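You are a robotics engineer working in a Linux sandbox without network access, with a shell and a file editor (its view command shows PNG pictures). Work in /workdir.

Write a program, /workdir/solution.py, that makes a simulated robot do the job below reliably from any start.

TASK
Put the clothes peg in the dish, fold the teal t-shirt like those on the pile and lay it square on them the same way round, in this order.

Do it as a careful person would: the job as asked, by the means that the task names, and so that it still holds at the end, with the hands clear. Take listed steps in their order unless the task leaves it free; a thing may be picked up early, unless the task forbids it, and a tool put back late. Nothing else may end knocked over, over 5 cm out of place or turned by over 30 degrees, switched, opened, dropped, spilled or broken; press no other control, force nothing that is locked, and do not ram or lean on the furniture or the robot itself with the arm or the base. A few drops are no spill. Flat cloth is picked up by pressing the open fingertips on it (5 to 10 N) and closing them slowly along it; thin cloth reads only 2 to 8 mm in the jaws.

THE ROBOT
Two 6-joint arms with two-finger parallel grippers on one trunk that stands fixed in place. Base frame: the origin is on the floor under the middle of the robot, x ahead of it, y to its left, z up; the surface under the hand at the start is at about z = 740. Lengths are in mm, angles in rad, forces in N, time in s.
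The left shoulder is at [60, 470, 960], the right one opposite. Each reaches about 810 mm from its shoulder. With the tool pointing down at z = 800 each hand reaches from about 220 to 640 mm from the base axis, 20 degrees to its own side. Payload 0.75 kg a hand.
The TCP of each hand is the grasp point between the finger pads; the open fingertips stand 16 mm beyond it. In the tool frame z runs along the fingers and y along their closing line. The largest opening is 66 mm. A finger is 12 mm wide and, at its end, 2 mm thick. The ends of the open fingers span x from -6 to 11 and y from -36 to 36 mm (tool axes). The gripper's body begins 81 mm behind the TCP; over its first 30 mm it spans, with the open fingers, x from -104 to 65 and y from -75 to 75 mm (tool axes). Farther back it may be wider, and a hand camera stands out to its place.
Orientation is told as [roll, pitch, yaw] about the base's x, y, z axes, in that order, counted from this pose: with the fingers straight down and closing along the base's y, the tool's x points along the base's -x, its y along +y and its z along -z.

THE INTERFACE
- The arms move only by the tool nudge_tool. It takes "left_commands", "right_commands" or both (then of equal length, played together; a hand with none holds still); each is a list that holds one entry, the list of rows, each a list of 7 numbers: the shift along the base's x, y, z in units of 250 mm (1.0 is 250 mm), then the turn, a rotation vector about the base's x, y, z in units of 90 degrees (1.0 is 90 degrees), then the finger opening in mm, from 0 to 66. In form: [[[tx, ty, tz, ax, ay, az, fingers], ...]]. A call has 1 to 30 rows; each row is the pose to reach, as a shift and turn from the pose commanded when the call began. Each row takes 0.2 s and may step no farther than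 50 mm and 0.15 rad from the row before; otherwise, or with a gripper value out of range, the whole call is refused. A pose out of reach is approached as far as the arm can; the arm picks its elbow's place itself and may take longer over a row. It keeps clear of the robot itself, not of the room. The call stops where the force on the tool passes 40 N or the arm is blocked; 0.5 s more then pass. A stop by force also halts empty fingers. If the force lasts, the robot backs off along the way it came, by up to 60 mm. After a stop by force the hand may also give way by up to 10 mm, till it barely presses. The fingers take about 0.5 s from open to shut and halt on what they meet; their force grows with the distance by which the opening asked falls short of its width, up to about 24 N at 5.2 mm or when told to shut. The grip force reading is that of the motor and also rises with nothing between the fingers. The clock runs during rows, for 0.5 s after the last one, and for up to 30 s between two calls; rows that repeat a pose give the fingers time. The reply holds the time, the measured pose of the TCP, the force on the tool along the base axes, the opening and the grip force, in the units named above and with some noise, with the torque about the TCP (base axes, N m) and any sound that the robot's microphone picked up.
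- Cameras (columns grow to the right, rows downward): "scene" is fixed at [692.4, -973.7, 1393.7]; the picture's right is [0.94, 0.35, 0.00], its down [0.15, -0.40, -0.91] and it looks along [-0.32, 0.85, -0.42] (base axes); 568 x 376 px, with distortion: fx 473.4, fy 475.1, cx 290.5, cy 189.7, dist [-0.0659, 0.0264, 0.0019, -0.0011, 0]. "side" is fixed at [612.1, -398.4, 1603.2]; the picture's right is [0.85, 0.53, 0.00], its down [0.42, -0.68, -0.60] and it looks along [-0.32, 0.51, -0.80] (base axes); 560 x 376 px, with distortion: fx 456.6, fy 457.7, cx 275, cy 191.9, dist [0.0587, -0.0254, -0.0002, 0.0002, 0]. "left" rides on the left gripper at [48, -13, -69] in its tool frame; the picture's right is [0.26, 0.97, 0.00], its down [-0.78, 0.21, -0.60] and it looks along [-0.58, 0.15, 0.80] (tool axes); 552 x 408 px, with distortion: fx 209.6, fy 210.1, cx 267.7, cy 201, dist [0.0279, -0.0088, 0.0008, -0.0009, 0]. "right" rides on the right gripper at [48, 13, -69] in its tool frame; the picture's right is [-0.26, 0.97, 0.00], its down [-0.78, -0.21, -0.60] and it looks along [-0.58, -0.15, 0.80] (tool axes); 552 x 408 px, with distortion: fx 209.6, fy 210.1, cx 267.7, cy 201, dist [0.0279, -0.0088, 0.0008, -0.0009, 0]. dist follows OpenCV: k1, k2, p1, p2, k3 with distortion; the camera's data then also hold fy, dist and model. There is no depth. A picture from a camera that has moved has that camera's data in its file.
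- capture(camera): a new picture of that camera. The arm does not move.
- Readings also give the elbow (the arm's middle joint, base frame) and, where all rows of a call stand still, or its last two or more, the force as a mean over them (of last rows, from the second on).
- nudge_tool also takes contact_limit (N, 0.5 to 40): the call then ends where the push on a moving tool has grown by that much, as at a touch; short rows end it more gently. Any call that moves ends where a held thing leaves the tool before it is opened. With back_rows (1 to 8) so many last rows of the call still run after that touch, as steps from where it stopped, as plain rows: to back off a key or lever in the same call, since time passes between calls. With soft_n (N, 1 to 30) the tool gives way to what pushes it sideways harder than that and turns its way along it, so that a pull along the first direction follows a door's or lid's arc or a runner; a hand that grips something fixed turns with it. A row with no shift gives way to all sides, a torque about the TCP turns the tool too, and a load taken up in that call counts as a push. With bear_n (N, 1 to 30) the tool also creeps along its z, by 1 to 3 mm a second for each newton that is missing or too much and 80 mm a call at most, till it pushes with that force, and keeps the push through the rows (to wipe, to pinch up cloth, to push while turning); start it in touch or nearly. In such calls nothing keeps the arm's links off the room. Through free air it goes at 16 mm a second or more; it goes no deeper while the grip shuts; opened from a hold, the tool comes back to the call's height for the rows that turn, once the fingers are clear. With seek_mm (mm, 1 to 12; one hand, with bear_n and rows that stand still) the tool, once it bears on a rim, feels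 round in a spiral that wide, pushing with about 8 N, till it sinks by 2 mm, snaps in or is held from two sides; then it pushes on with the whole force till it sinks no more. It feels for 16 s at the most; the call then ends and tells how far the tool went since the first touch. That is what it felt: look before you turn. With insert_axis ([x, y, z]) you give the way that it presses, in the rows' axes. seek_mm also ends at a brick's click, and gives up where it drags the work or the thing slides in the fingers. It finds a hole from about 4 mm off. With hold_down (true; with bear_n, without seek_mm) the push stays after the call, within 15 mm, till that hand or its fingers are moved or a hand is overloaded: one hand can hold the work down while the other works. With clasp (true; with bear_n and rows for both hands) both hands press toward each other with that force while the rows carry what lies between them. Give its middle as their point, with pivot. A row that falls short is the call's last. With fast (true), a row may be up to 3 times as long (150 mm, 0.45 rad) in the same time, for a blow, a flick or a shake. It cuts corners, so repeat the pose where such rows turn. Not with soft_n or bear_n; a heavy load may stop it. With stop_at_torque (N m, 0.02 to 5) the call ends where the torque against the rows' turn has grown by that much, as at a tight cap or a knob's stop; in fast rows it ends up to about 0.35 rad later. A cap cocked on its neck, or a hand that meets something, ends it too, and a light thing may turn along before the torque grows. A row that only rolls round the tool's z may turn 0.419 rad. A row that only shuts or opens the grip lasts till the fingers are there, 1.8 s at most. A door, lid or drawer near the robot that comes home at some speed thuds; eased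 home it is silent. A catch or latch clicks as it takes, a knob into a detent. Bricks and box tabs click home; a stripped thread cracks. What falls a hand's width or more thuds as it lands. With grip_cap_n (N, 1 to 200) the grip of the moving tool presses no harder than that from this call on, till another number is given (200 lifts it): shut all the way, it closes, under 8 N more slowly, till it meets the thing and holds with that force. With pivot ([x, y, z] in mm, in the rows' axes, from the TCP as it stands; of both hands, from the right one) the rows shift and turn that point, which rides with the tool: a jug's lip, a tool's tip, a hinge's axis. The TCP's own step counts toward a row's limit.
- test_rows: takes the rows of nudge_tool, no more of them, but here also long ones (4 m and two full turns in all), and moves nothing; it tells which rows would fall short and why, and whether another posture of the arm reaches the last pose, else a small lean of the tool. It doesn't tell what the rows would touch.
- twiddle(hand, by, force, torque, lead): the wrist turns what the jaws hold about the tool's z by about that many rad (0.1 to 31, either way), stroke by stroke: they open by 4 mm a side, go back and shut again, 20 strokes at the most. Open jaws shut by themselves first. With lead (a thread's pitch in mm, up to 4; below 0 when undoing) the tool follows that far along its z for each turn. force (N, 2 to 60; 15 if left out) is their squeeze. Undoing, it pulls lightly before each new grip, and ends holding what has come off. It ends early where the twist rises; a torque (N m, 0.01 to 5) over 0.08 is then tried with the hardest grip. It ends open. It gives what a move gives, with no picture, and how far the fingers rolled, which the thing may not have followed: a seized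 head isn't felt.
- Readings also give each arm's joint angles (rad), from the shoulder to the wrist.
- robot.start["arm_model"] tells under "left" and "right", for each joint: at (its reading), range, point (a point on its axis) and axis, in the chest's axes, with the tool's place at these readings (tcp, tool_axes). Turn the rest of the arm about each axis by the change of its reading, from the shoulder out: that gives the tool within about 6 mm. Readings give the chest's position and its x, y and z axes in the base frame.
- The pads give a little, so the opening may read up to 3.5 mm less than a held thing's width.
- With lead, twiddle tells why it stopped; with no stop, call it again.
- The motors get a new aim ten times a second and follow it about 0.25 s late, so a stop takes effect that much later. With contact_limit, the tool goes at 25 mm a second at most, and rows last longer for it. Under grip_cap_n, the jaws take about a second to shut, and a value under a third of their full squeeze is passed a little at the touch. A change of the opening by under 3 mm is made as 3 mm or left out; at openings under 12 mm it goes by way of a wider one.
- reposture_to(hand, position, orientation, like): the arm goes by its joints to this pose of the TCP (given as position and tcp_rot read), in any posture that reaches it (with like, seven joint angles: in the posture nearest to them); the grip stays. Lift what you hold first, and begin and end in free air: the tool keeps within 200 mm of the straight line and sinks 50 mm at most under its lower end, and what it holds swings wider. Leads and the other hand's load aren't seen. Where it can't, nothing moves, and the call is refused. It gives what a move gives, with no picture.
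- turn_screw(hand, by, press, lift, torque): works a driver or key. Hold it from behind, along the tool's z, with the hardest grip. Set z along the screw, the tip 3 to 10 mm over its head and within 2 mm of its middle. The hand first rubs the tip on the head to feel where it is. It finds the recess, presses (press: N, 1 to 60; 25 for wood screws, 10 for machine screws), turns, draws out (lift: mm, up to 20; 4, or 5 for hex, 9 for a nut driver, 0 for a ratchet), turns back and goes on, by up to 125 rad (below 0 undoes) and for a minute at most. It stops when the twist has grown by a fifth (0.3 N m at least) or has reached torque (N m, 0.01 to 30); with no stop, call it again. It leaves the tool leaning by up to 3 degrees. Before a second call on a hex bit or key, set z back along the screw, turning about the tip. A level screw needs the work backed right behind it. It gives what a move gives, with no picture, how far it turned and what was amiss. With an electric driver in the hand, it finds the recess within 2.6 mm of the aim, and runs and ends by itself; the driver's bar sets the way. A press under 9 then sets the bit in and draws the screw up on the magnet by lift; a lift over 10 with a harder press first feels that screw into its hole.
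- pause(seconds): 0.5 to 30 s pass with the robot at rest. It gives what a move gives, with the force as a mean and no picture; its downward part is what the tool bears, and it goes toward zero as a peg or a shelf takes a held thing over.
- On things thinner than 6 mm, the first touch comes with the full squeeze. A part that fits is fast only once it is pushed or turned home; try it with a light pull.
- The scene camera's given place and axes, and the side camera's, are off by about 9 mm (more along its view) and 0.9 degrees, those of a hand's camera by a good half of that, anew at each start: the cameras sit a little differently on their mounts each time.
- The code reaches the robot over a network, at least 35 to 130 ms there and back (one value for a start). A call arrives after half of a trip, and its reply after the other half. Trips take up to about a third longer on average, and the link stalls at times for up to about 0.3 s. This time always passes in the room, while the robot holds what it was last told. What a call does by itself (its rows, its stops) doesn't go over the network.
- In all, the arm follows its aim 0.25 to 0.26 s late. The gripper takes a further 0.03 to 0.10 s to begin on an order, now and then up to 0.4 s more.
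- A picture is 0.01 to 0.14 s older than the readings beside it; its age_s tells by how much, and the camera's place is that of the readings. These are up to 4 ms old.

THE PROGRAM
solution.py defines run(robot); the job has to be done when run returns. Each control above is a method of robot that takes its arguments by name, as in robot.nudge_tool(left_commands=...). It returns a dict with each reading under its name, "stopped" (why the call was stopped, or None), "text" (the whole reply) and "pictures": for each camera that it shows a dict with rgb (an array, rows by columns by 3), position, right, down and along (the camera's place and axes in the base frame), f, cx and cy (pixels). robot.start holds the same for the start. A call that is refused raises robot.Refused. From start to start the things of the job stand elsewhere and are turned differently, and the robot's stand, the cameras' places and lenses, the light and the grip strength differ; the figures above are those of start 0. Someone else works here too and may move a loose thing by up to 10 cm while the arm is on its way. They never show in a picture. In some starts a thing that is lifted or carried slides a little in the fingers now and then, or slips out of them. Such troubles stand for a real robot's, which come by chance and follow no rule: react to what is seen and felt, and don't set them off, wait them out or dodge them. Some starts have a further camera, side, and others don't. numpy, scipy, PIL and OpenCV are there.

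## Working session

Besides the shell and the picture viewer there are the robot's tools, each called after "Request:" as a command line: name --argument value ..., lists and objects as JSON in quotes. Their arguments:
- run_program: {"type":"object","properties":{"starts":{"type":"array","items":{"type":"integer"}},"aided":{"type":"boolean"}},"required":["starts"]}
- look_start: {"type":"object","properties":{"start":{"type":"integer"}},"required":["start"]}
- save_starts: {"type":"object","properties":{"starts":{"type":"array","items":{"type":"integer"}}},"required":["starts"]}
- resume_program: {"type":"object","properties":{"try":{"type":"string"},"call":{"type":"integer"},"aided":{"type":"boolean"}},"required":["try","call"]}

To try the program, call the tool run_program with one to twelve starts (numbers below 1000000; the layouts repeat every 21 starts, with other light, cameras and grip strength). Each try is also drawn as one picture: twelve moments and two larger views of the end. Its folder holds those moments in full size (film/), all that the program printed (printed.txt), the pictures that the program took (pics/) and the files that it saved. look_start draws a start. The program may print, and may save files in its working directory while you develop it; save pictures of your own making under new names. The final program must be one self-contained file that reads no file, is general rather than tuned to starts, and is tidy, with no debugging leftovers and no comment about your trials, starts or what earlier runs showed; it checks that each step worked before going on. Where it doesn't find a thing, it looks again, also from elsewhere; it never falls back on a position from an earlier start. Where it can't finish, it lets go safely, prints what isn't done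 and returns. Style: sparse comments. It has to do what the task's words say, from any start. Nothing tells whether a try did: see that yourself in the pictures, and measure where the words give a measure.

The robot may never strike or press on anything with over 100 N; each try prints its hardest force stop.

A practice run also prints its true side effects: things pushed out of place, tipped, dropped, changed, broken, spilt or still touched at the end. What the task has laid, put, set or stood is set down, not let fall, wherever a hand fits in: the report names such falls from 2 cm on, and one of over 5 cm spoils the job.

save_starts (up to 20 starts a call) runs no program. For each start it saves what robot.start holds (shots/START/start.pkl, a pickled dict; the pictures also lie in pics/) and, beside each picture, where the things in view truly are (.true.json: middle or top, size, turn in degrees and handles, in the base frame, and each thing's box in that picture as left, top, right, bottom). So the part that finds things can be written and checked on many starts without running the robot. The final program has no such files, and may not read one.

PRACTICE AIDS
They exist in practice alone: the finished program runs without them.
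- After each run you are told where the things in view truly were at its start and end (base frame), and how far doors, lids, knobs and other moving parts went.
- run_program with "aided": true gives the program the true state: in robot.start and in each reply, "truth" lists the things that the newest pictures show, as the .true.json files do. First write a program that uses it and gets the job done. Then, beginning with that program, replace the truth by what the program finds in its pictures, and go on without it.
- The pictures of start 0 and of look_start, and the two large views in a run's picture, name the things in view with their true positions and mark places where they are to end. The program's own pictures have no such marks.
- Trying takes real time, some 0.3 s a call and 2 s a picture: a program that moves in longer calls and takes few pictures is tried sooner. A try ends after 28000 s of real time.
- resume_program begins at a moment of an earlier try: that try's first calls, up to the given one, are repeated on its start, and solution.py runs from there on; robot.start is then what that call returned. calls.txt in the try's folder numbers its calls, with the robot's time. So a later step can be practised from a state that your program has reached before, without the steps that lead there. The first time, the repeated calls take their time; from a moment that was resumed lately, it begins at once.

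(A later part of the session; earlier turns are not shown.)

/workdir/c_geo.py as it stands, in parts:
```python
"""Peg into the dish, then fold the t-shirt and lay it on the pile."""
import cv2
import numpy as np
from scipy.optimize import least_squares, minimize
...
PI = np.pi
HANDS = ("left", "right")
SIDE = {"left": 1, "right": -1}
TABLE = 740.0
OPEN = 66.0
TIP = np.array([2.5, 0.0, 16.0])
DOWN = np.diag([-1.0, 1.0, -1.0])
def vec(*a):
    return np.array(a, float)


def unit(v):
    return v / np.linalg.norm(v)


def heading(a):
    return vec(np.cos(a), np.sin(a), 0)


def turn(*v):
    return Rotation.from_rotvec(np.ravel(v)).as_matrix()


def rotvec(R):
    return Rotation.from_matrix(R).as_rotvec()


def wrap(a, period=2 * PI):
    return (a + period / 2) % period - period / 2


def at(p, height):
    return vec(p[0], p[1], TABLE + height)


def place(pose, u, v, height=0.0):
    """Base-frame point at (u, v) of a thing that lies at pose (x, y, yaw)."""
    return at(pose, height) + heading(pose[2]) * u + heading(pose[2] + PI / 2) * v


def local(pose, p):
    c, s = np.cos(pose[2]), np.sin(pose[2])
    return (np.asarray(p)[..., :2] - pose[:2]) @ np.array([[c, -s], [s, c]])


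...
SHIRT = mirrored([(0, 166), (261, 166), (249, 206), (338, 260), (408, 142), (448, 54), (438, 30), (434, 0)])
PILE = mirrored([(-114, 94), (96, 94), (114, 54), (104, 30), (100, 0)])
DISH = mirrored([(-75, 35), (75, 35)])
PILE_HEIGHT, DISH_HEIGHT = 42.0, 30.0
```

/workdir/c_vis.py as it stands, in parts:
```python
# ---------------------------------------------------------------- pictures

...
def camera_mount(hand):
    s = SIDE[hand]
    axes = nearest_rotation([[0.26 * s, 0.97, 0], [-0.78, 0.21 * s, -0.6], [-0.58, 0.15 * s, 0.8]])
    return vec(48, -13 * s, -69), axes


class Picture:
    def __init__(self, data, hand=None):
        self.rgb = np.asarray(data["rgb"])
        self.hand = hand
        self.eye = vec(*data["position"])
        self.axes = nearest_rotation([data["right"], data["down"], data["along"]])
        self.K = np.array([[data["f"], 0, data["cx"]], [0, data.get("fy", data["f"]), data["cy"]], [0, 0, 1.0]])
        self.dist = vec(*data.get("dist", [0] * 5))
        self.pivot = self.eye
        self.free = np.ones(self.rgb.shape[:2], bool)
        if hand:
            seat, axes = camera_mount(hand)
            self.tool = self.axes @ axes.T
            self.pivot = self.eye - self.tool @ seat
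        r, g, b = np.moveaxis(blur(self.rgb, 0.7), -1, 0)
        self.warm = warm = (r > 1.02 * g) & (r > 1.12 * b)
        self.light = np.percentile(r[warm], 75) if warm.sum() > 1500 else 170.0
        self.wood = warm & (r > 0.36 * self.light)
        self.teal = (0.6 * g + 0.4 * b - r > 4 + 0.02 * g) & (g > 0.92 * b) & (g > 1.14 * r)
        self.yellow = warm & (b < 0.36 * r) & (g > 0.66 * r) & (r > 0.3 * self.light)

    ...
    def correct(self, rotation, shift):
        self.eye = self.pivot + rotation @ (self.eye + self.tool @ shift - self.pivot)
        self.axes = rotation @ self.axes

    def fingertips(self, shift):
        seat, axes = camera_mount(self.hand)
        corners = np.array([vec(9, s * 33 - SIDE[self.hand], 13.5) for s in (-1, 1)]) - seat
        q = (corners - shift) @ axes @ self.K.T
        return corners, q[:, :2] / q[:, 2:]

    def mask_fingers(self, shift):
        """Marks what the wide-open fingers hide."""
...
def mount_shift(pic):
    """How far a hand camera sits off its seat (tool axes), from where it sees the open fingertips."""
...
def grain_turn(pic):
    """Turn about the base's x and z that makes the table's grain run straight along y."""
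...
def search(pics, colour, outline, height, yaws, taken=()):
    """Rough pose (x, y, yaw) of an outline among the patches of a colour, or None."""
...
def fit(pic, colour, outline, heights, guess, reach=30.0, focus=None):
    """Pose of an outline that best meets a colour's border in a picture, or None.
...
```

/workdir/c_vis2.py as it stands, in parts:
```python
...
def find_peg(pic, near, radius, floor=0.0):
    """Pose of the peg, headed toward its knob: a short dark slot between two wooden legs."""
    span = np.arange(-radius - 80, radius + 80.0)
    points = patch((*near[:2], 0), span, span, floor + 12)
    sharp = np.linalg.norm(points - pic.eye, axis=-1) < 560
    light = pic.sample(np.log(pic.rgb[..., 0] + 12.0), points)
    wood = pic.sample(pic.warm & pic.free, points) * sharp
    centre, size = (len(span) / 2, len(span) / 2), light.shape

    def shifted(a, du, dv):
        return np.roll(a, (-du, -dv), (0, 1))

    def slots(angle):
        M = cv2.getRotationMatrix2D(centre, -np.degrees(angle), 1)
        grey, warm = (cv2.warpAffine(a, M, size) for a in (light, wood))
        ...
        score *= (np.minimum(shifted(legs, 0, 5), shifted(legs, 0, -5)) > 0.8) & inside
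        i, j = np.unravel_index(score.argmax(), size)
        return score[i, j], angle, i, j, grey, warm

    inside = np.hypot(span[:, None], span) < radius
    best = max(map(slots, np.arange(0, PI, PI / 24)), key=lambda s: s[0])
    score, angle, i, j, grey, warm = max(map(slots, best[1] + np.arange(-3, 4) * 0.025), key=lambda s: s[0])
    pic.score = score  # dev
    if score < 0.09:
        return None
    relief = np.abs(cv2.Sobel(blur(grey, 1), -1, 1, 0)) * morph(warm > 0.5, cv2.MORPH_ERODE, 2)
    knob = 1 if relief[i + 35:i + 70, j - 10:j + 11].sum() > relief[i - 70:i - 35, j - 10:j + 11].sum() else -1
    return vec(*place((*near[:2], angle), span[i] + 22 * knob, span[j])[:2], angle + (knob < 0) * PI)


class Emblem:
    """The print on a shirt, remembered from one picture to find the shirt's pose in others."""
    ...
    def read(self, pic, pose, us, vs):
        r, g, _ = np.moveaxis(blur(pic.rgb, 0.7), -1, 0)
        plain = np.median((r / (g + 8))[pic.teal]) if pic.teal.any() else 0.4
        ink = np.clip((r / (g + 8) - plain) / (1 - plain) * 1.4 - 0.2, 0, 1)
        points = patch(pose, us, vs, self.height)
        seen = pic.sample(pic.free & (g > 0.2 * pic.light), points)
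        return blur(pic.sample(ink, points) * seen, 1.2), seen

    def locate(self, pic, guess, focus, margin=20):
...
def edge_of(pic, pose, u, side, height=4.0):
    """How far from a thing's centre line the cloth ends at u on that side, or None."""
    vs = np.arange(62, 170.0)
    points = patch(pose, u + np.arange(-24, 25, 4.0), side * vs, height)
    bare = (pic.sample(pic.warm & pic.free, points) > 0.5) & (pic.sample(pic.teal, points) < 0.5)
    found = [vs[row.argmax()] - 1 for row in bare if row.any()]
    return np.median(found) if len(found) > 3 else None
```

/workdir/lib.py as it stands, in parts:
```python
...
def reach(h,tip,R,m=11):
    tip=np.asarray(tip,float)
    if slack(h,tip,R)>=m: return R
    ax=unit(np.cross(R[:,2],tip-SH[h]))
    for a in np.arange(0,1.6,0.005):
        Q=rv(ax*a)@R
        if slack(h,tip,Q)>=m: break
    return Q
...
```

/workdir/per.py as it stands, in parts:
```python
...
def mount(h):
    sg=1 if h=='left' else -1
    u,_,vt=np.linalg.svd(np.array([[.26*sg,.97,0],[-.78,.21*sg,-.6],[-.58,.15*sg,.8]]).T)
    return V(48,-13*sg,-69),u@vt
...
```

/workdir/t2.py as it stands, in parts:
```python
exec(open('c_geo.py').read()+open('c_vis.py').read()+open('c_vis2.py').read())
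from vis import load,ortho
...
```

```bash
cd /workdir && sed -i 's/(b < 0.36 \* r)/(b < 0.45 * r)/' c_vis.py && sed -i 's/wood = pic.sample(pic.warm & pic.free, points) \* sharp/wood = pic.sample(pic.warm \& pic.free \& ~pic.yellow, points) * sharp/; s/if score < 0.09:/if score < 0.17:/' c_vis2.py && cat > c_arm.py <<'E'


# -------------------------------------------------------------------- arms

class Trouble(Exception):
    pass


def tool(yaw, lean=0.0):
    """Tool axes with the fingers leaning toward the heading yaw and closing across it."""
    return turn(0, 0, yaw) @ turn(0, -lean, 0) @ DOWN


def from_shoulder(hand, p):
    return np.asarray(p) - (60, 470 * SIDE[hand], 960)


def bearing(hand, p):
    d = from_shoulder(hand, p)
    return np.arctan2(d[1], d[0])


def slack(hand, tip, R):
    """How far the wrist stays inside the arm's reach."""
    w = from_shoulder(hand, tip - R @ (TIP + (0, 0, 200)))
    r = np.hypot(w[0], w[1])
    low = 300 - np.hypot(r - 302.4, w[2] - 46.3) if w[2] < 90 and r > 302 else np.inf
    return min(600 - np.linalg.norm(w), low)


def within_reach(hand, tip, R):
    """R, leaned away from the shoulder as far as the reach asks."""
    if slack(hand, tip, R) >= 11:
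        return R
    axis = unit(np.cross(R[:, 2], from_shoulder(hand, tip)))
    for angle in np.arange(0, 1.6, 0.005):
        if slack(hand, tip, turn(axis * angle) @ R) >= 11:
            break
    return turn(axis * angle) @ R


def level_grip(hand, p, yaw, lean=0.0):
    """Tool axes near (yaw, lean) that reach p with both fingertips on the table."""
    options = [(d, a) for d in np.arange(-1.52, 1.53, 0.04) for a in np.arange(-0.66, 0.67, 0.02)]
    for d, a in sorted(options, key=lambda o: 2 * o[0] ** 2 + (o[1] - lean) ** 2):
        if slack(hand, at(p, -8), tool(yaw + d, a)) >= 16:
            return tool(yaw + d, a)
    raise Trouble(f"the {hand} hand cannot reach [{p[0]:.0f}, {p[1]:.0f}]")


class Arms:
    """Both arms, moved by their fingertips. A pose is (tip, axes, opening); None keeps a part as it is."""

    def __init__(self, robot):
        self.robot, self.last = robot, robot.start
        self.twist = {h: np.eye(3) for h in HANDS}
        self.mount = {h: None for h in HANDS}
        self.command = {h: self.reading(h) for h in HANDS}
        self.opening = {h: OPEN if self.gap(h) > 8 else 0.0 for h in HANDS}

    def reading(self, hand):
        R = Rotation.from_euler("xyz", self.last[hand + "_tcp_rot"]).as_matrix() @ DOWN
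        return vec(*self.last[hand + "_position"]), R

    def tip(self, hand):
        tcp, R = self.reading(hand)
        return tcp + R @ self.twist[hand] @ TIP

    def aim(self, hand):
        return self.command[hand][0] + self.axes(hand) @ TIP

    def axes(self, hand):
        return self.command[hand][1] @ self.twist[hand]

    def gap(self, hand):
        return self.last[hand + "_finger_gap"]

    def play(self, paths):
        """Runs rows of poses; False if the robot ended them early."""
        count = max(map(len, paths.values()))
        for first in range(0, count, 30):
            commands, ends = {}, {}
            for hand, path in paths.items():
                tcp0, R0 = self.command[hand]
                rows = []
                for tip, R, opening in (path + path[-1:] * count)[first:min(first + 30, count)]:
                    tcp, R = ends[hand] = tip - R @ TIP, R @ self.twist[hand].T
                    rows.append(np.r_[(tcp - tcp0) / 250, rotvec(R @ R0.T) / (PI / 2), opening].tolist())
                commands[hand + "_commands"] = [rows]
                self.opening[hand] = rows[-1][-1]
            self.last = self.robot.nudge_tool(**commands)
            cut = self.last["stopped"] or "out of reach" in self.last["text"]
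            self.command.update({h: self.reading(h) for h in paths} if cut else ends)
            dev.log(self, paths)  # dev
            if cut:
                return False
        return True

    def move(self, ways, step=45.0):
        """Straight lines through each hand's poses, in step with each other."""
        paths = {h: [(self.aim(h), self.axes(h), self.opening[h])] for h in ways}
        here = {h: paths[h][0] for h in ways}

        def line(hand, start, end, n):
            (a, Ra, ga), (b, Rb, gb) = start, end
            w = rotvec(Rb @ Ra.T)
            return [(a + (b - a) * f, within_reach(hand, a + (b - a) * f, turn(w * f) @ Ra), ga + (gb - ga) * f)
                    for f in np.arange(1, n + 1) / n]

        def smooth(path):
            return all(np.linalg.norm(rotvec(B @ A.T)) < 0.145 and np.linalg.norm(b - B @ TIP - a + A @ TIP) < 49
                       for (a, A, _), (b, B, _) in zip(path, path[1:]))

        for poses in zip(*ways.values()):
            there = {h: [old if new is None else new for new, old in zip(pose, here[h])] for h, pose in zip(ways, poses)}
            least = max(max(np.linalg.norm(there[h][0] - here[h][0]) / step,
                            np.linalg.norm(rotvec(there[h][1] @ here[h][1].T)) / 0.145) for h in ways)
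            for n in range(max(1, int(np.ceil(least))), 80):
                lines = {h: line(h, here[h], there[h], n) for h in ways}
                if all(smooth(paths[h][-1:] + lines[h]) for h in ways):
                    break
            for hand in ways:
                paths[hand] += lines[hand]
            here = there
        return self.play({h: paths[h][1:] for h in ways})

    def shift(self, shifts, opening=None):
        return self.move({h: [(self.aim(h) + d, None, opening)] for h, d in shifts.items()})

    def go(self, hand, *poses, step=45.0):
        return self.move({hand: list(poses)}, step)

    def settle(self, targets):
        """Makes up for what the soft joints fall short."""
        return self.shift({h: np.clip(p - self.tip(h), -20, 20) for h, p in targets.items()})

    def press(self, heights, force):
        """Lowers the fingertips onto surfaces at about these heights till they bear on them."""
        drops = {h: self.tip(h)[2] - TABLE - height + 2 for h, height in heights.items()}
        for _ in range(4):
            self.move({h: [(self.aim(h) - (0, 0, d), None, None)] for h, d in drops.items()}, 15)
            push = {h: self.last[h + "_ft_force"][2] for h in drops}
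            drops = {h: force + 3 - f for h, f in push.items() if f < force and self.aim(h)[2] > TABLE + heights[h] - 24}
            if not drops:
                break

    def picture(self, data, hand, grain):
        pic = Picture(data, hand)
        if self.gap(hand) > 63:
            if self.mount[hand] is None:
                self.mount[hand] = mount_shift(pic)
            pic.mask_fingers(np.zeros(3) if self.mount[hand] is None else self.mount[hand])
        pic.correct(pic.tool @ self.twist[hand] @ pic.tool.T, np.zeros(3) if self.mount[hand] is None else self.mount[hand])
        w = grain_turn(pic) if grain else None
        if w is not None:
            pic.correct(turn(w[0], 0, w[1]), np.zeros(3))
            if pic.tool[2, 2] < -0.7:
                self.twist[hand] = self.twist[hand] @ turn(0, 0, vec(w[0], 0, w[1]) @ pic.tool[:, 2])
        dev.note("look", hand, w if w is None else np.degrees(w), "twist", np.degrees(rotvec(self.twist[hand])[2]), self.mount[hand])  # dev
        return pic

    def look(self, hand, grain=False):
        reply = self.robot.capture(camera=hand)
        pic = self.picture(reply["pictures"][hand], hand, grain)
        dev.seen(reply, pic)  # dev
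        return pic

    def overview(self, hand, p, yaw=None, distance=340.0, lean=-0.7):
        """A picture of p from above, with the fingers out of the way."""
        R = tool(SIDE[hand] * PI / 2 if yaw is None else yaw, lean)
        tip = at(p, 0) + R @ (TIP - camera_mount(hand)[0] - distance * unit(vec(-0.77, 0.1 * SIDE[hand], 0.64)))
        self.rise(hand, 170)
        self.go(hand, (tip, R, OPEN))
        return self.look(hand, grain=True)

    def rise(self, hand, height):
        if self.aim(hand)[2] < TABLE + height - 20:
            self.go(hand, (at(self.aim(hand), height), None, None))

    def park(self, hand):
        self.rise(hand, 170)
        self.go(hand, (vec(330, 330 * SIDE[hand], 980), tool(0), OPEN))

    def pinch(self, grips, height=3.0):
        """Pinches up cloth at (point, axes) for each hand; gives the fingertips' places of those that hold it."""
        self.move({h: [(at(p, height + 55), R, PINCH), (at(p, height + 15), R, PINCH)] for h, (p, R) in grips.items()}, 25)
        self.press({h: height for h in grips}, 9)
        touched = {h: at(self.tip(h), 0) for h in grips}
        closing = [*np.arange(PINCH - 5, 2, -5), 0, 0, 0]
        if not self.play({h: [(self.aim(h) - (0, 0, 0.7 * (i % 2)), self.axes(h), g) for i, g in enumerate(closing)]
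                          for h in grips}):
            self.shift({h: (0, 0, -5) for h in grips}, 0)
        self.move({h: [(at(self.aim(h), height + 42), None, 0)] for h in grips}, 25)
        return {h: p for h, p in touched.items() if self.gap(h) > 2.2}

    def let_go(self, hands, opening=30.0, lift=70.0):
        self.move({h: [(self.aim(h) + (0, 0, z), None, opening) for z in (1, 2, 3, lift)] for h in hands}, 25)
E
cat > dev.py <<'E'
import numpy as np, time, sys, os, pickle, json
T0=time.time(); N=[0]; TRUTH=[[]]
def fmt(a):
    if isinstance(a,(np.ndarray,list,tuple)): return '['+','.join(fmt(x) for x in a)+']'
    if isinstance(a,dict): return ' '.join(f'{k}:{fmt(v)}' for k,v in a.items())
    if isinstance(a,(float,np.floating)): return f'{a:.0f}' if abs(a)>=10 else f'{a:.1f}' if abs(a)>=2 else f'{a:.2f}'
    return str(a)
def note(*a):
    with open('notes.txt','a') as f: print('   ',*map(fmt,a),file=f)
def who():
    f=sys._getframe(2); o=[]
    while f and f.f_code.co_name!='run':
        if f.f_code.co_name not in('move','play','go','shift','<dictcomp>'): o.append(f.f_code.co_name)
        f=f.f_back
    return '<'.join(o[:2])
def log(s,hands):
    N[0]+=1; L=s.last
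    o=f"[{N[0]}] {who()} t={L['time_s']:.0f}"
    f=lambda v:','.join(f'{x:.0f}' for x in v)
    for h in hands: o+=f" |{h[0]} {f(s.tip(h))} lag={f(s.aim(h)-s.tip(h))} F={f(L[h+'_ft_force'])} gap={L[h+'_finger_gap']}"
    extra=[l[:150] for l in L['text'].split('\n') if not l.startswith(('left_','right_','chest','time_s','stops so')) and 'joints allow' not in l]
    with open('notes.txt','a') as f: print(o,*extra,file=f)
def seen(reply,pic):
    N[0]+=1; TRUTH[0]=reply.get('truth',[]); pic.n=N[0]
    np.save(f'cam{N[0]:03d}.npy',np.vstack([pic.eye,pic.axes.T,pic.pivot]))
    with open('notes.txt','a') as f: print(f'[{N[0]}] pic {pic.hand} {who()}',file=f)
def snap(robot,tag,cams=('side',)):
    for c in cams:
        try: r=robot.capture(camera=c)
        except robot.Refused: r=robot.capture(camera='scene')
        N[0]+=1; TRUTH[0]=r.get('truth',[])
        import cv2
        for k,p in r['pictures'].items():
            cv2.imwrite(f'snap_{tag}_{k}.png',np.asarray(p['rgb'])[:,:,::-1])
            json.dump({a:(np.asarray(b).tolist()) for a,b in p.items() if a!='rgb'},open(f'snap_{tag}_{k}.json','w'))
    for t in TRUTH[0]:
        if t['name']=='teal t-shirt': note('TRUE',tag,'shirt',t['own_corners'],'neck',t['neck'],'top',t['top_z'])
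        elif t['name'].startswith('folded'): note('TRUE',tag,'pile',t['centre'],t['yaw']+90)
def variant():
    return int(os.getcwd().split('start')[-1].split('_')[0])//21
E
cat > c_job.py <<'E'


# --------------------------------------------------------------------- job

PINCH = 48.0
SHOULDER_AT = vec(612, 178, 0.3)
STRIP_AT = vec(438, 28, 0.2)
FOLD = 212.0


def fixed_pictures(robot):
    pics = []
    for camera in ("scene", "side"):
        if camera == "scene" or "side" in robot.start["pictures"]:
            pics.append(Picture(robot.capture(camera=camera)["pictures"][camera]))
            dev.N[0] += 1  # dev
    return pics


class Job:
    def __init__(self, robot):
        self.robot, self.arms = robot, Arms(robot)

    def survey(self):
        arms = self.arms
        pics = [arms.picture(p, name, True) if name in HANDS else Picture(p)
                for name, p in self.robot.start["pictures"].items()]
        yaws = np.arange(-0.5, 0.51, 0.1)
        self.shirt = search(pics, "teal", SHIRT, 2, yaws)
        self.pile = search(pics, "teal", PILE, 25, yaws, [(self.shirt, SHIRT)])
        self.dish = search(pics, "yellow", DISH, 20, np.arange(0, PI, 0.2))
        self.peg = find_peg(next(p for p in pics if p.hand == "right"), vec(380, -150), 260)
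        dev.note("survey", self.shirt, self.pile, self.dish, self.peg)  # dev

    # ---- the peg

    def locate_peg(self, hand, near):
        pic = self.arms.overview(hand, near, yaw=0.0, distance=330, lean=-0.6)
        peg = find_peg(pic, near, 200)
        if peg is None:
            raise Trouble("the peg is not to be seen")
        return peg

    def pick_peg(self, hand, peg):
        arms = self.arms
        for _ in range(6):
            ahead = 0.0 if hand == "right" else bearing(hand, at(peg, 0))
            R = level_grip(hand, peg, ahead + wrap(peg[2] - ahead, PI))
            arms.rise(hand, 90)
            arms.go(hand, (at(peg, 85) - 25 * heading(ahead + wrap(peg[2] - ahead, PI)), R, OPEN))
            seen = find_peg(arms.look(hand), peg, 130)
            dev.note("peg", peg, seen)  # dev
            if seen is None:
                peg = self.locate_peg(hand, peg)
                continue
            moved = np.linalg.norm(seen[:2] - peg[:2]) > 30 or abs(wrap(seen[2] - peg[2], PI)) > 0.4
            peg = seen
            if moved:
                continue
            R = level_grip(hand, peg, ahead + wrap(peg[2] - ahead, PI))
            arms.go(hand, (at(peg, 55), R, 38), (at(peg, 22), R, 38), step=25)
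            arms.press({hand: 0}, 5)
            floor = arms.tip(hand)[2] - TABLE
            arms.shift({hand: (0, 0, 5)})
            arms.go(hand, *[(None, None, g) for g in (28, 20, 12, 4, 4)])
            lifted = arms.go(hand, (at(arms.aim(hand), 45), None, 4), step=25)
            if lifted and arms.gap(hand) > 8:
                return floor, R
            arms.shift({hand: (0, 0, 0)}, 38)
        raise Trouble("the peg could not be picked up")

    def set_peg(self, hand, height):
        arms = self.arms
        arms.press({hand: height}, 5)
        held = arms.gap(hand) > 8
        arms.go(hand, (None, None, 20), (None, None, 27), (None, None, 27))
        arms.go(hand, (at(arms.aim(hand), 90), None, None), step=30)
        return held

    def put_peg_in_dish(self):
        arms = self.arms
        peg = self.peg if self.peg is not None else self.locate_peg("right", vec(330, -150))
        floor, R = self.pick_peg("right", peg)
        spot = place(self.shirt, 70, -232)
        spot[0] = max(spot[0], 285)
        yaw = bearing("left", spot)
        held = np.arctan2(R[1, 1], R[0, 1]) - PI / 2
        arms.go("right", (at(spot, 35), tool(held + wrap(yaw - held, PI)), None), step=30)
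        self.set_peg("right", floor)
        arms.park("right")
        floor, R = self.pick_peg("left", vec(*spot[:2], yaw))
        held = np.arctan2(R[1, 1], R[0, 1]) - PI / 2
        dish = self.dish.copy()
        dish[2] = wrap(dish[2] + PI / 2, PI) - PI / 2
        R = turn(0, 0, dish[2] - held) @ R
        arms.go("left", (place(dish, 190, 0, 50), R, None), (place(dish, -50, 0, 120), R, None), step=35)
        for _ in range(3):
            pic = arms.look("left")
            rough = search([pic], "yellow", DISH, 20, dish[2] + np.arange(-0.8, 0.81, 0.1))
            seen = None if rough is None else fit(pic, "yellow", DISH, [5, 30], rough, 15)
            dev.note("dish", dish, rough, seen)  # dev
            break
        R = turn(0, 0, seen[2] - dish[2]) @ R
        arms.go("left", (at(seen, 90), R, None), (at(seen, 45), R, None), step=25)
        self.set_peg("left", floor + 5)
        arms.go("left", (place(seen, -30, 0, 120), None, OPEN))
        pic = arms.look("left")
        dev.note("in dish", seen, find_peg(pic, seen, 50, 5), pic.score)  # dev

    # ---- the shirt

    def take_cloth(self, plans, height=3.0):
        """Each plan looks and gives (point, axes); hands whose pinch fails try again."""
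        arms, held = self.arms, {}
        for attempt in range(4):
            grips = {h: plan(attempt) for h, plan in plans.items() if h not in held}
            held.update(arms.pinch(grips, height))
            missed = [h for h in grips if h not in held]
            dev.note("pinched", held, missed)  # dev
            if not missed:
                return held
            arms.move({h: [(at(arms.aim(h), height + 8), None, None)] for h in missed})
            arms.let_go(missed)
        raise Trouble("the cloth could not be pinched up")

    def shirt_plan(self, hand, u, v, look=True):
        def plan(attempt):
            p = place(self.shirt, u, v)
            R = level_grip(hand, p, self.shirt[2])
            self.arms.rise(hand, 80)
            self.arms.go(hand, (at(p, 80) - 15 * heading(self.shirt[2]), R, OPEN))
            if look:
                seen = fit(self.arms.look(hand), "teal", SHIRT, [3], self.shirt, 25, (p, 150))
                dev.note("shirt at", hand, p, seen if seen is None else (place(seen, u, v), seen[2]))  # dev
                if seen is not None:
                    p = place(seen, u, v)
            return p, level_grip(hand, p, self.shirt[2])
        return plan

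    def fold_sides(self):
        arms = self.arms
        pic = arms.overview("left", place(self.shirt, 240, 30), distance=380)
        self.shirt = fit(pic, "teal", SHIRT, [3], self.shirt)
        self.emblem = Emblem(pic, self.shirt, (170, 370), 4)
        dev.note("shirt", self.shirt)  # dev
        held = self.take_cloth({"left": self.shirt_plan("left", 400, 92), "right": self.shirt_plan("right", 60, -120)})
        swing = SHOULDER_AT[2] - self.shirt[2]
        slide = at(SHOULDER_AT, 0) - held["left"]
        arms.move({h: [(at(held["left"] + f * slide + turn(0, 0, f * swing) @ (held[h] - held["left"]) * 0.98, 14),
                        turn(0, 0, f * swing) @ arms.axes(h), None) for f in (0, 0.5, 1)] for h in HANDS}, 30)
        arms.let_go(["right"])
        self.shirt = vec(*place(SHOULDER_AT, -400, -92)[:2], SHOULDER_AT[2])
        held = self.take_cloth({"right": self.shirt_plan("right", 32, 92)})
        span = np.linalg.norm((arms.tip("left") - held["right"])[:2])
        dev.note("span", span)  # dev
        span = np.clip(span, 355, 380)

        def lay(*points, step):
            return arms.move({h: [(place(STRIP_AT, SIDE[h] * span / 2, v, z + 3 * (h == "left")), tool(STRIP_AT[2]), None)
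                                  for v, z in points] for h in HANDS}, step)

        end = [70, 70, 78, 78][dev.variant() % 4]
        low = [165, 172, 165, 172][dev.variant() % 4]
        lay((70, 80), (70, 250), (72, 365), step=35)
        lay((72, 333), (-100, low), step=25)
        lay((-65, low - 10), (15, 68), (end, 14), step=25)
        arms.let_go(HANDS)
        arms.park("right")
        pic = arms.overview("left", STRIP_AT)
        guess = vec(*place(STRIP_AT, -216, 0)[:2], STRIP_AT[2])
        self.strip = self.emblem.locate(pic, guess, at(STRIP_AT, 0))
        dev.note("strip", guess, self.strip, pic.score)  # dev
        dev.note("edges", [[edge_of(pic, self.strip, u, s) for u in (30, 120, 212, 300, 390)] for s in (1, -1)])  # dev
        dev.snap(self.robot, "strip")  # dev

    # ---- the pile

    def see_pile(self, guess, height=PILE_HEIGHT):
        pic = self.arms.overview("left", guess, distance=330)
        seen = fit(pic, "teal", PILE, [4, height - 8], guess)
        dev.note("pile", guess, seen)  # dev
        return pic, seen

    def push_pile(self, start, goal, side):
        """Slides the pile with the flat of both open fingers against its left (1) or right (-1) side."""
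        arms = self.arms

        def facing(pose, lean):
            return tool(pose[2] - PI / 2, lean)

        behind = place(start, 0, side * 122, 9)
        arms.rise("left", 150)
        arms.go("left", (place(start, 0, side * 105, 140), facing(start, -0.25), OPEN), (at(behind, 70), None, None))
        pic = arms.look("left")
        arms.go("left", (at(behind, 30), None, None))
        arms.settle({"left": at(behind, 25)})
        sag = (0, 0, arms.aim("left")[2] - arms.tip("left")[2])
        end = place(goal, 0, side * 98, 9)
        arms.go("left", (behind + sag, None, None),
                (behind + 0.3 * (end - behind) + sag, facing(goal, -0.25), None),
                (end + sag, facing(goal, -0.25 * (side < 0)), None), step=20)
        arms.go("left", (place(goal, 0, side * 125, 20), None, None), (place(goal, 0, side * 125, 150), None, None))

    def bring_pile(self):
        pic, self.home = self.see_pile(self.pile)
        self.pile_emblem = Emblem(pic, self.home, (-104, 60), PILE_HEIGHT)
        self.arms.park("left")
        x = np.clip(328, self.home[0] - 30, self.home[0] + 30)
        y = next(y for y in range(150, 400, 2) if local(self.strip, (x + 100, y - 94))[1] > 116)
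        self.pile = vec(x, y, 0)
        self.push_pile(self.home, self.pile, 1)
        dev.snap(self.robot, "near")  # dev

    def fold_onto_pile(self):
        arms, landing, offset = self.arms, {}, {}
        leans = {"left": 0.3, "right": 0.5}

        def across(hand, pose):
            return tool(pose[2] - SIDE[hand] * PI / 2, leans[hand])

        for hand in HANDS:
            p = place(self.pile, -70, SIDE[hand] * 90, PILE_HEIGHT + 80)
            arms.rise(hand, 150)
            arms.go(hand, (p, across(hand, self.pile), OPEN))
            pic = arms.look(hand)
            landing[hand] = self.pile_emblem.locate(pic, self.pile, place(self.pile, -90, SIDE[hand] * 70), 25)
            dev.note("landing", hand, self.pile, landing[hand], pic.score)  # dev
            arms.go(hand, (place(self.strip, FOLD, SIDE[hand] * 180, 150), across(hand, self.strip), OPEN))

        def middle_plan(hand):
            def plan(attempt):
                side = SIDE[hand]
                arms.go(hand, (place(self.strip, FOLD, side * 100, 85), across(hand, self.strip), OPEN))
                pic = arms.look(hand)
                seen = self.emblem.locate(pic, self.strip, place(self.strip, FOLD, side * 70))
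                edge = edge_of(pic, seen, FOLD, side)
                dev.note("middle", hand, place(seen, FOLD, 0), seen[2], pic.score, edge)  # dev
                offset[hand] = seen, edge
                return place(seen, FOLD, side * (edge - 24)), across(hand, seen)
            return plan

        held = self.take_cloth({h: middle_plan(h) for h in HANDS}, 7)
        centre = (offset["left"][1] - offset["right"][1]) / 2
        uv = {h: local(offset[h][0], held[h]) - (FOLD, centre) for h in HANDS}
        dev.note("uv", uv)  # dev

        def over(hand, u, z):
            return place(landing[hand], u + uv[hand][0], uv[hand][1], z)

        arms.move({h: [(at(held[h], 120), None, None), (at(held[h], 260), None, None),
                       (at(0.7 * held[h] + 0.3 * over(h, 130, 0), 305), None, None),
                       (over(h, 130, 305), across(h, landing[h]), None)] for h in HANDS}, 35)
        arms.settle({h: over(h, 130, 290) for h in HANDS})
        dev.snap(self.robot, "hang", ("side", "scene"))  # dev
        arms.move({h: [(over(h, u, z), across(h, landing[h]), None) for u, z in ((125, 270), (10, 160), (-96, 68))]
                   for h in HANDS}, 25)
        arms.settle({h: over(h, -96, 66) for h in HANDS})
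        arms.let_go(HANDS)
        arms.move({h: [(place(self.pile, 0, SIDE[h] * 200, 200), None, OPEN)] for h in HANDS})
        arms.park("right")
        pic, seen = self.see_pile(self.pile, 66)
        dev.snap(self.robot, "laid", ("side", "scene"))  # dev
        self.pile = landing["left"]

    def return_pile(self):
        self.arms.go("left", (at(self.pile, 240), tool(0), OPEN))
        self.push_pile(self.pile, self.home, -1)
        self.arms.go("left", (at(self.home, 240), tool(0), OPEN))
        self.see_pile(self.home, 66)
        self.arms.park("left")


def run(robot):
    job = Job(robot)
    try:
        job.survey()
        job.put_peg_in_dish()
        job.fold_sides()
        job.bring_pile()
        job.fold_onto_pile()
        job.return_pile()
        dev.snap(robot, "end", ("side", "scene"))  # dev
    except Trouble as trouble:
        print("Not done:", trouble)
E
cat > build.py <<'E'
import sys,re
src=''.join(open(f).read() for f in ('c_geo.py','c_vis.py','c_vis2.py','c_arm.py','c_job.py'))
if len(sys.argv)>1:
    src=''.join(l for l in src.splitlines(True) if not l.rstrip().endswith('# dev'))
    assert 'dev.' not in src
else:
    src=src.replace('import cv2\n','import sys; sys.path.insert(0,"/workdir"); import dev  # dev\nimport cv2\n',1)
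open('solution.py','w').write(src); compile(src,'s','exec'); print(len(src.splitlines()),'lines')
E
python3 build.py && python3 -c "
from solution import *
for p in (vec(477,120),vec(438,28),vec(361,445),vec(325,235),vec(354,558)):
    R=tool(PI/2,-.7); tip=at(p,0)+R@(TIP-camera_mount('left')[0]-360*unit(vec(-.77,.1,.64))); print(tip.round(),slack('left',tip,R).round())
R=tool(0,-.6); p=vec(330,-150); print(at(p,0)+R@(TIP-camera_mount('right')[0]-330*unit(vec(-.77,-.1,.64))))
"
```

```text
880 lines
[500.  37. 998.] 35.0
[461. -55. 998.] 9.0
[384. 362. 998.] 217.0
[348. 152. 998.] 206.0
[377. 475. 998.] 197.0
[ 229.65303285 -130.20433633  959.97403715]
```

Request:
run_program --starts '[0,25,43,65]' --aided true

```text
start 0: the program crashed; ended at 36 s after 24 calls; force stops 0; side effects: class peg is still touched; picture: runs/009_start0/film.png
truly, at the start (base frame, mm): clothes peg middle [393.0, -178.0, 748.0], turned 162.0 degrees; class dish top [545.0, 460.0, 745.0], turned -90.0 degrees; teal t-shirt middle [468.0, 90.0, 742.0], its own corners (two of the hem, then the upper outer ends) [[237.0, 257.0, 742.0], [237.0, -76.0, 742.0], [583.0, -162.0, 743.0], [583.0, 342.0, 743.0]], the middle of its top edge [671.0, 90.0, 742.0], 100% lying open; folded teal t-shirt middle [361.0, 442.0, 771.0], turned -84.0 degrees; folded teal t-shirt middle [361.0, 448.0, 750.0], turned -87.0 degrees; dish middle [545.0, 460.0, 755.0], turned -90.0 degrees; napkin middle [440.0, -330.0, 755.0], its own corners [[436.0, -238.0, 741.0], [396.0, -324.0, 741.0], [435.0, -487.0, 741.0], [569.0, -301.0, 741.0]], 31% lying open; flavour card middle [255.0, -410.0, 773.0], turned -90.0 degrees
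truly, at the end (base frame, mm): clothes peg middle [514.0, 513.0, 851.0], turned 91.0 degrees; class dish top [545.0, 460.0, 745.0], turned -90.0 degrees; teal t-shirt middle [468.0, 90.0, 742.0], its own corners (two of the hem, then the upper outer ends) [[237.0, 257.0, 742.0], [237.0, -76.0, 742.0], [583.0, -162.0, 743.0], [583.0, 342.0, 743.0]], the middle of its top edge [671.0, 90.0, 742.0], 100% lying open; dish middle [545.0, 460.0, 755.0], turned -90.0 degrees; folded teal t-shirt middle [361.0, 442.0, 771.0], turned -84.0 degrees; folded teal t-shirt middle [361.0, 448.0, 750.0], turned -87.0 degrees; flavour card middle [255.0, -410.0, 773.0], turned -90.0 degrees; napkin middle [440.0, -330.0, 755.0], its own corners [[436.0, -238.0, 741.0], [396.0, -324.0, 741.0], [435.0, -487.0, 741.0], [569.0, -301.0, 741.0]], 31% lying open; iced petit four middle [277.0, -530.0, 764.0], turned -96.0 degrees; iced petit four middle [277.0, -607.0, 763.0], turned -92.0 degrees; sample plate middle [277.0, -645.0, 743.0], turned -90.0 degrees; iced petit four middle [277.0, -684.0, 763.0], turned -86.0 degrees
Traceback (most recent call last):
  File "solution.py", line 873, in run
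    job.put_peg_in_dish()
    ~~~~~~~~~~~~~~~~~~~^^
  File "solution.py", line 699, in put_peg_in_dish
    R = turn(0, 0, seen[2] - dish[2]) @ R
                   ~~~~^^^
TypeError: 'NoneType' object is not subscriptable

start 25: the program ran to its end; ended at 201 s after 111 calls; force stops 0; side effects: none; picture: runs/009_start25/film.png
truly, at the start (base frame, mm): clothes peg middle [334.0, -112.0, 748.0], turned 7.0 degrees; class dish top [545.0, 460.0, 745.0], turned -90.0 degrees; teal t-shirt middle [468.0, 90.0, 742.0], its own corners (two of the hem, then the upper outer ends) [[237.0, 257.0, 742.0], [237.0, -76.0, 742.0], [583.0, -162.0, 743.0], [583.0, 342.0, 743.0]], the middle of its top edge [671.0, 90.0, 742.0], 100% lying open; folded teal t-shirt middle [363.0, 433.0, 771.0], turned -85.0 degrees; folded teal t-shirt middle [364.0, 439.0, 750.0], turned -88.0 degrees; dish middle [545.0, 460.0, 755.0], turned -90.0 degrees; napkin middle [440.0, -330.0, 755.0], its own corners [[436.0, -238.0, 741.0], [396.0, -324.0, 741.0], [435.0, -487.0, 741.0], [569.0, -301.0, 741.0]], 31% lying open; door lever middle [39.0, 672.0, 1021.0], turned to -0.0 degrees (shut 0.0, open 40.0)
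truly, at the end (base frame, mm): clothes peg middle [542.0, 455.0, 753.0], turned -90.0 degrees; class dish top [544.0, 460.0, 745.0], turned -89.0 degrees; teal t-shirt middle [286.0, 394.0, 778.0], its own corners (two of the hem, then the upper outer ends) [[374.0, 535.0, 793.0], [349.0, 324.0, 742.0], [370.0, 355.0, 777.0], [340.0, 385.0, 787.0]], the middle of its top edge [370.0, 368.0, 803.0], 29% lying open; folded teal t-shirt middle [364.0, 448.0, 771.0], turned -91.0 degrees; flavour card middle [255.0, -410.0, 773.0], turned -90.0 degrees; folded teal t-shirt middle [363.0, 442.0, 750.0], turned -92.0 degrees; napkin middle [440.0, -330.0, 755.0], its own corners [[436.0, -238.0, 741.0], [396.0, -324.0, 741.0], [435.0, -487.0, 741.0], [569.0, -301.0, 741.0]], 31% lying open; iced petit four middle [277.0, -530.0, 764.0], turned -96.0 degrees; dish middle [544.0, 460.0, 755.0], turned -89.0 degrees; iced petit four middle [277.0, -607.0, 763.0], turned -92.0 degrees; sample plate middle [277.0, -645.0, 743.0], turned -90.0 degrees; iced petit four middle [277.0, -684.0, 763.0], turned -86.0 degrees; door lever middle [39.0, 672.0, 1021.0], turned to -0.0 degrees (shut 0.0, open 40.0)
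truly, parts that move: door lever turns from 0 (shut) to 40 (open) degrees: -0 at the start, -0 to -0 on the way, -0 at the end

start 43: the program crashed; ended at 33 s after 23 calls; force stops 0; side effects: class peg is still touched; picture: runs/009_start43/film.png
truly, at the start (base frame, mm): clothes peg middle [304.0, -147.0, 748.0], turned 124.0 degrees; class dish top [495.0, 460.0, 745.0], turned -90.0 degrees; teal t-shirt middle [418.0, 90.0, 742.0], its own corners (two of the hem, then the upper outer ends) [[187.0, 257.0, 742.0], [187.0, -76.0, 742.0], [533.0, -162.0, 743.0], [533.0, 342.0, 743.0]], the middle of its top edge [621.0, 90.0, 742.0], 100% lying open; folded teal t-shirt middle [309.0, 442.0, 771.0], turned -86.0 degrees; folded teal t-shirt middle [310.0, 447.0, 750.0], turned -89.0 degrees; dish middle [495.0, 460.0, 755.0], turned -90.0 degrees
truly, at the end (base frame, mm): clothes peg middle [473.0, 506.0, 852.0], turned 90.0 degrees; class dish top [495.0, 460.0, 745.0], turned -90.0 degrees; teal t-shirt middle [418.0, 90.0, 742.0], its own corners (two of the hem, then the upper outer ends) [[187.0, 257.0, 742.0], [187.0, -76.0, 742.0], [533.0, -162.0, 743.0], [533.0, 342.0, 743.0]], the middle of its top edge [621.0, 90.0, 742.0], 100% lying open; dish middle [495.0, 460.0, 755.0], turned -90.0 degrees; folded teal t-shirt middle [309.0, 442.0, 771.0], turned -86.0 degrees; folded teal t-shirt middle [310.0, 447.0, 750.0], turned -89.0 degrees; napkin middle [390.0, -330.0, 755.0], its own corners [[386.0, -238.0, 741.0], [346.0, -324.0, 741.0], [385.0, -487.0, 741.0], [519.0, -301.0, 741.0]], 31% lying open; flavour card middle [205.0, -410.0, 773.0], turned -90.0 degrees; iced petit four middle [227.0, -530.0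, 764.0], turned -96.0 degrees; iced petit four middle [227.0, -607.0, 763.0], turned -92.0 degrees; sample plate middle [227.0, -645.0, 743.0], turned -90.0 degrees; iced petit four middle [227.0, -684.0, 763.0], turned -86.0 degrees
Traceback (most recent call last):
  File "solution.py", line 873, in run
    job.put_peg_in_dish()
    ~~~~~~~~~~~~~~~~~~~^^
  File "solution.py", line 699, in put_peg_in_dish
    R = turn(0, 0, seen[2] - dish[2]) @ R
                   ~~~~^^^
TypeError: 'NoneType' object is not subscriptable

start 65: the program crashed; ended at 37 s after 23 calls; force stops 0; side effects: class peg is still touched; picture: runs/009_start65/film.png
truly, at the start (base frame, mm): clothes peg middle [289.0, -187.0, 748.0], turned 62.0 degrees; class dish top [545.0, 560.0, 745.0], turned -90.0 degrees; teal t-shirt middle [468.0, 190.0, 742.0], its own corners (two of the hem, then the upper outer ends) [[237.0, 356.0, 742.0], [237.0, 23.0, 742.0], [583.0, -63.0, 743.0], [583.0, 442.0, 743.0]], the middle of its top edge [671.0, 190.0, 742.0], 100% lying open; folded teal t-shirt middle [354.0, 548.0, 771.0], turned -87.0 degrees; napkin middle [440.0, -230.0, 755.0], its own corners [[436.0, -138.0, 741.0], [396.0, -224.0, 741.0], [434.0, -387.0, 741.0], [569.0, -201.0, 741.0]], 31% lying open; folded teal t-shirt middle [354.0, 553.0, 750.0], turned -90.0 degrees; flavour card middle [255.0, -310.0, 773.0], turned -90.0 degrees; dish middle [545.0, 560.0, 755.0], turned -90.0 degrees
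truly, at the end (base frame, mm): clothes peg middle [554.0, 607.0, 864.0], turned 68.0 degrees; class dish top [545.0, 560.0, 745.0], turned -90.0 degrees; teal t-shirt middle [468.0, 190.0, 742.0], its own corners (two of the hem, then the upper outer ends) [[237.0, 356.0, 742.0], [237.0, 23.0, 742.0], [583.0, -63.0, 743.0], [583.0, 442.0, 743.0]], the middle of its top edge [671.0, 190.0, 742.0], 100% lying open; dish middle [545.0, 560.0, 755.0], turned -90.0 degrees; folded teal t-shirt middle [354.0, 548.0, 771.0], turned -87.0 degrees; folded teal t-shirt middle [354.0, 553.0, 750.0], turned -90.0 degrees; flavour card middle [255.0, -310.0, 773.0], turned -90.0 degrees; iced petit four middle [277.0, -430.0, 764.0], turned -96.0 degrees; napkin middle [440.0, -230.0, 755.0], its own corners [[436.0, -138.0, 741.0], [396.0, -224.0, 741.0], [434.0, -387.0, 741.0], [569.0, -201.0, 741.0]], 31% lying open; iced petit four middle [277.0, -507.0, 763.0], turned -92.0 degrees; sample plate middle [277.0, -545.0, 743.0], turned -90.0 degrees; iced petit four middle [277.0, -584.0, 763.0], turned -86.0 degrees; iced petit four middle [277.0, -661.0, 763.0], turned -87.0 degrees
Traceback (most recent call last):
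  File "solution.py", line 873, in run
    job.put_peg_in_dish()
    ~~~~~~~~~~~~~~~~~~~^^
  File "solution.py", line 699, in put_peg_in_dish
    R = turn(0, 0, seen[2] - dish[2]) @ R
                   ~~~~^^^
TypeError: 'NoneType' object is not subscriptable
```

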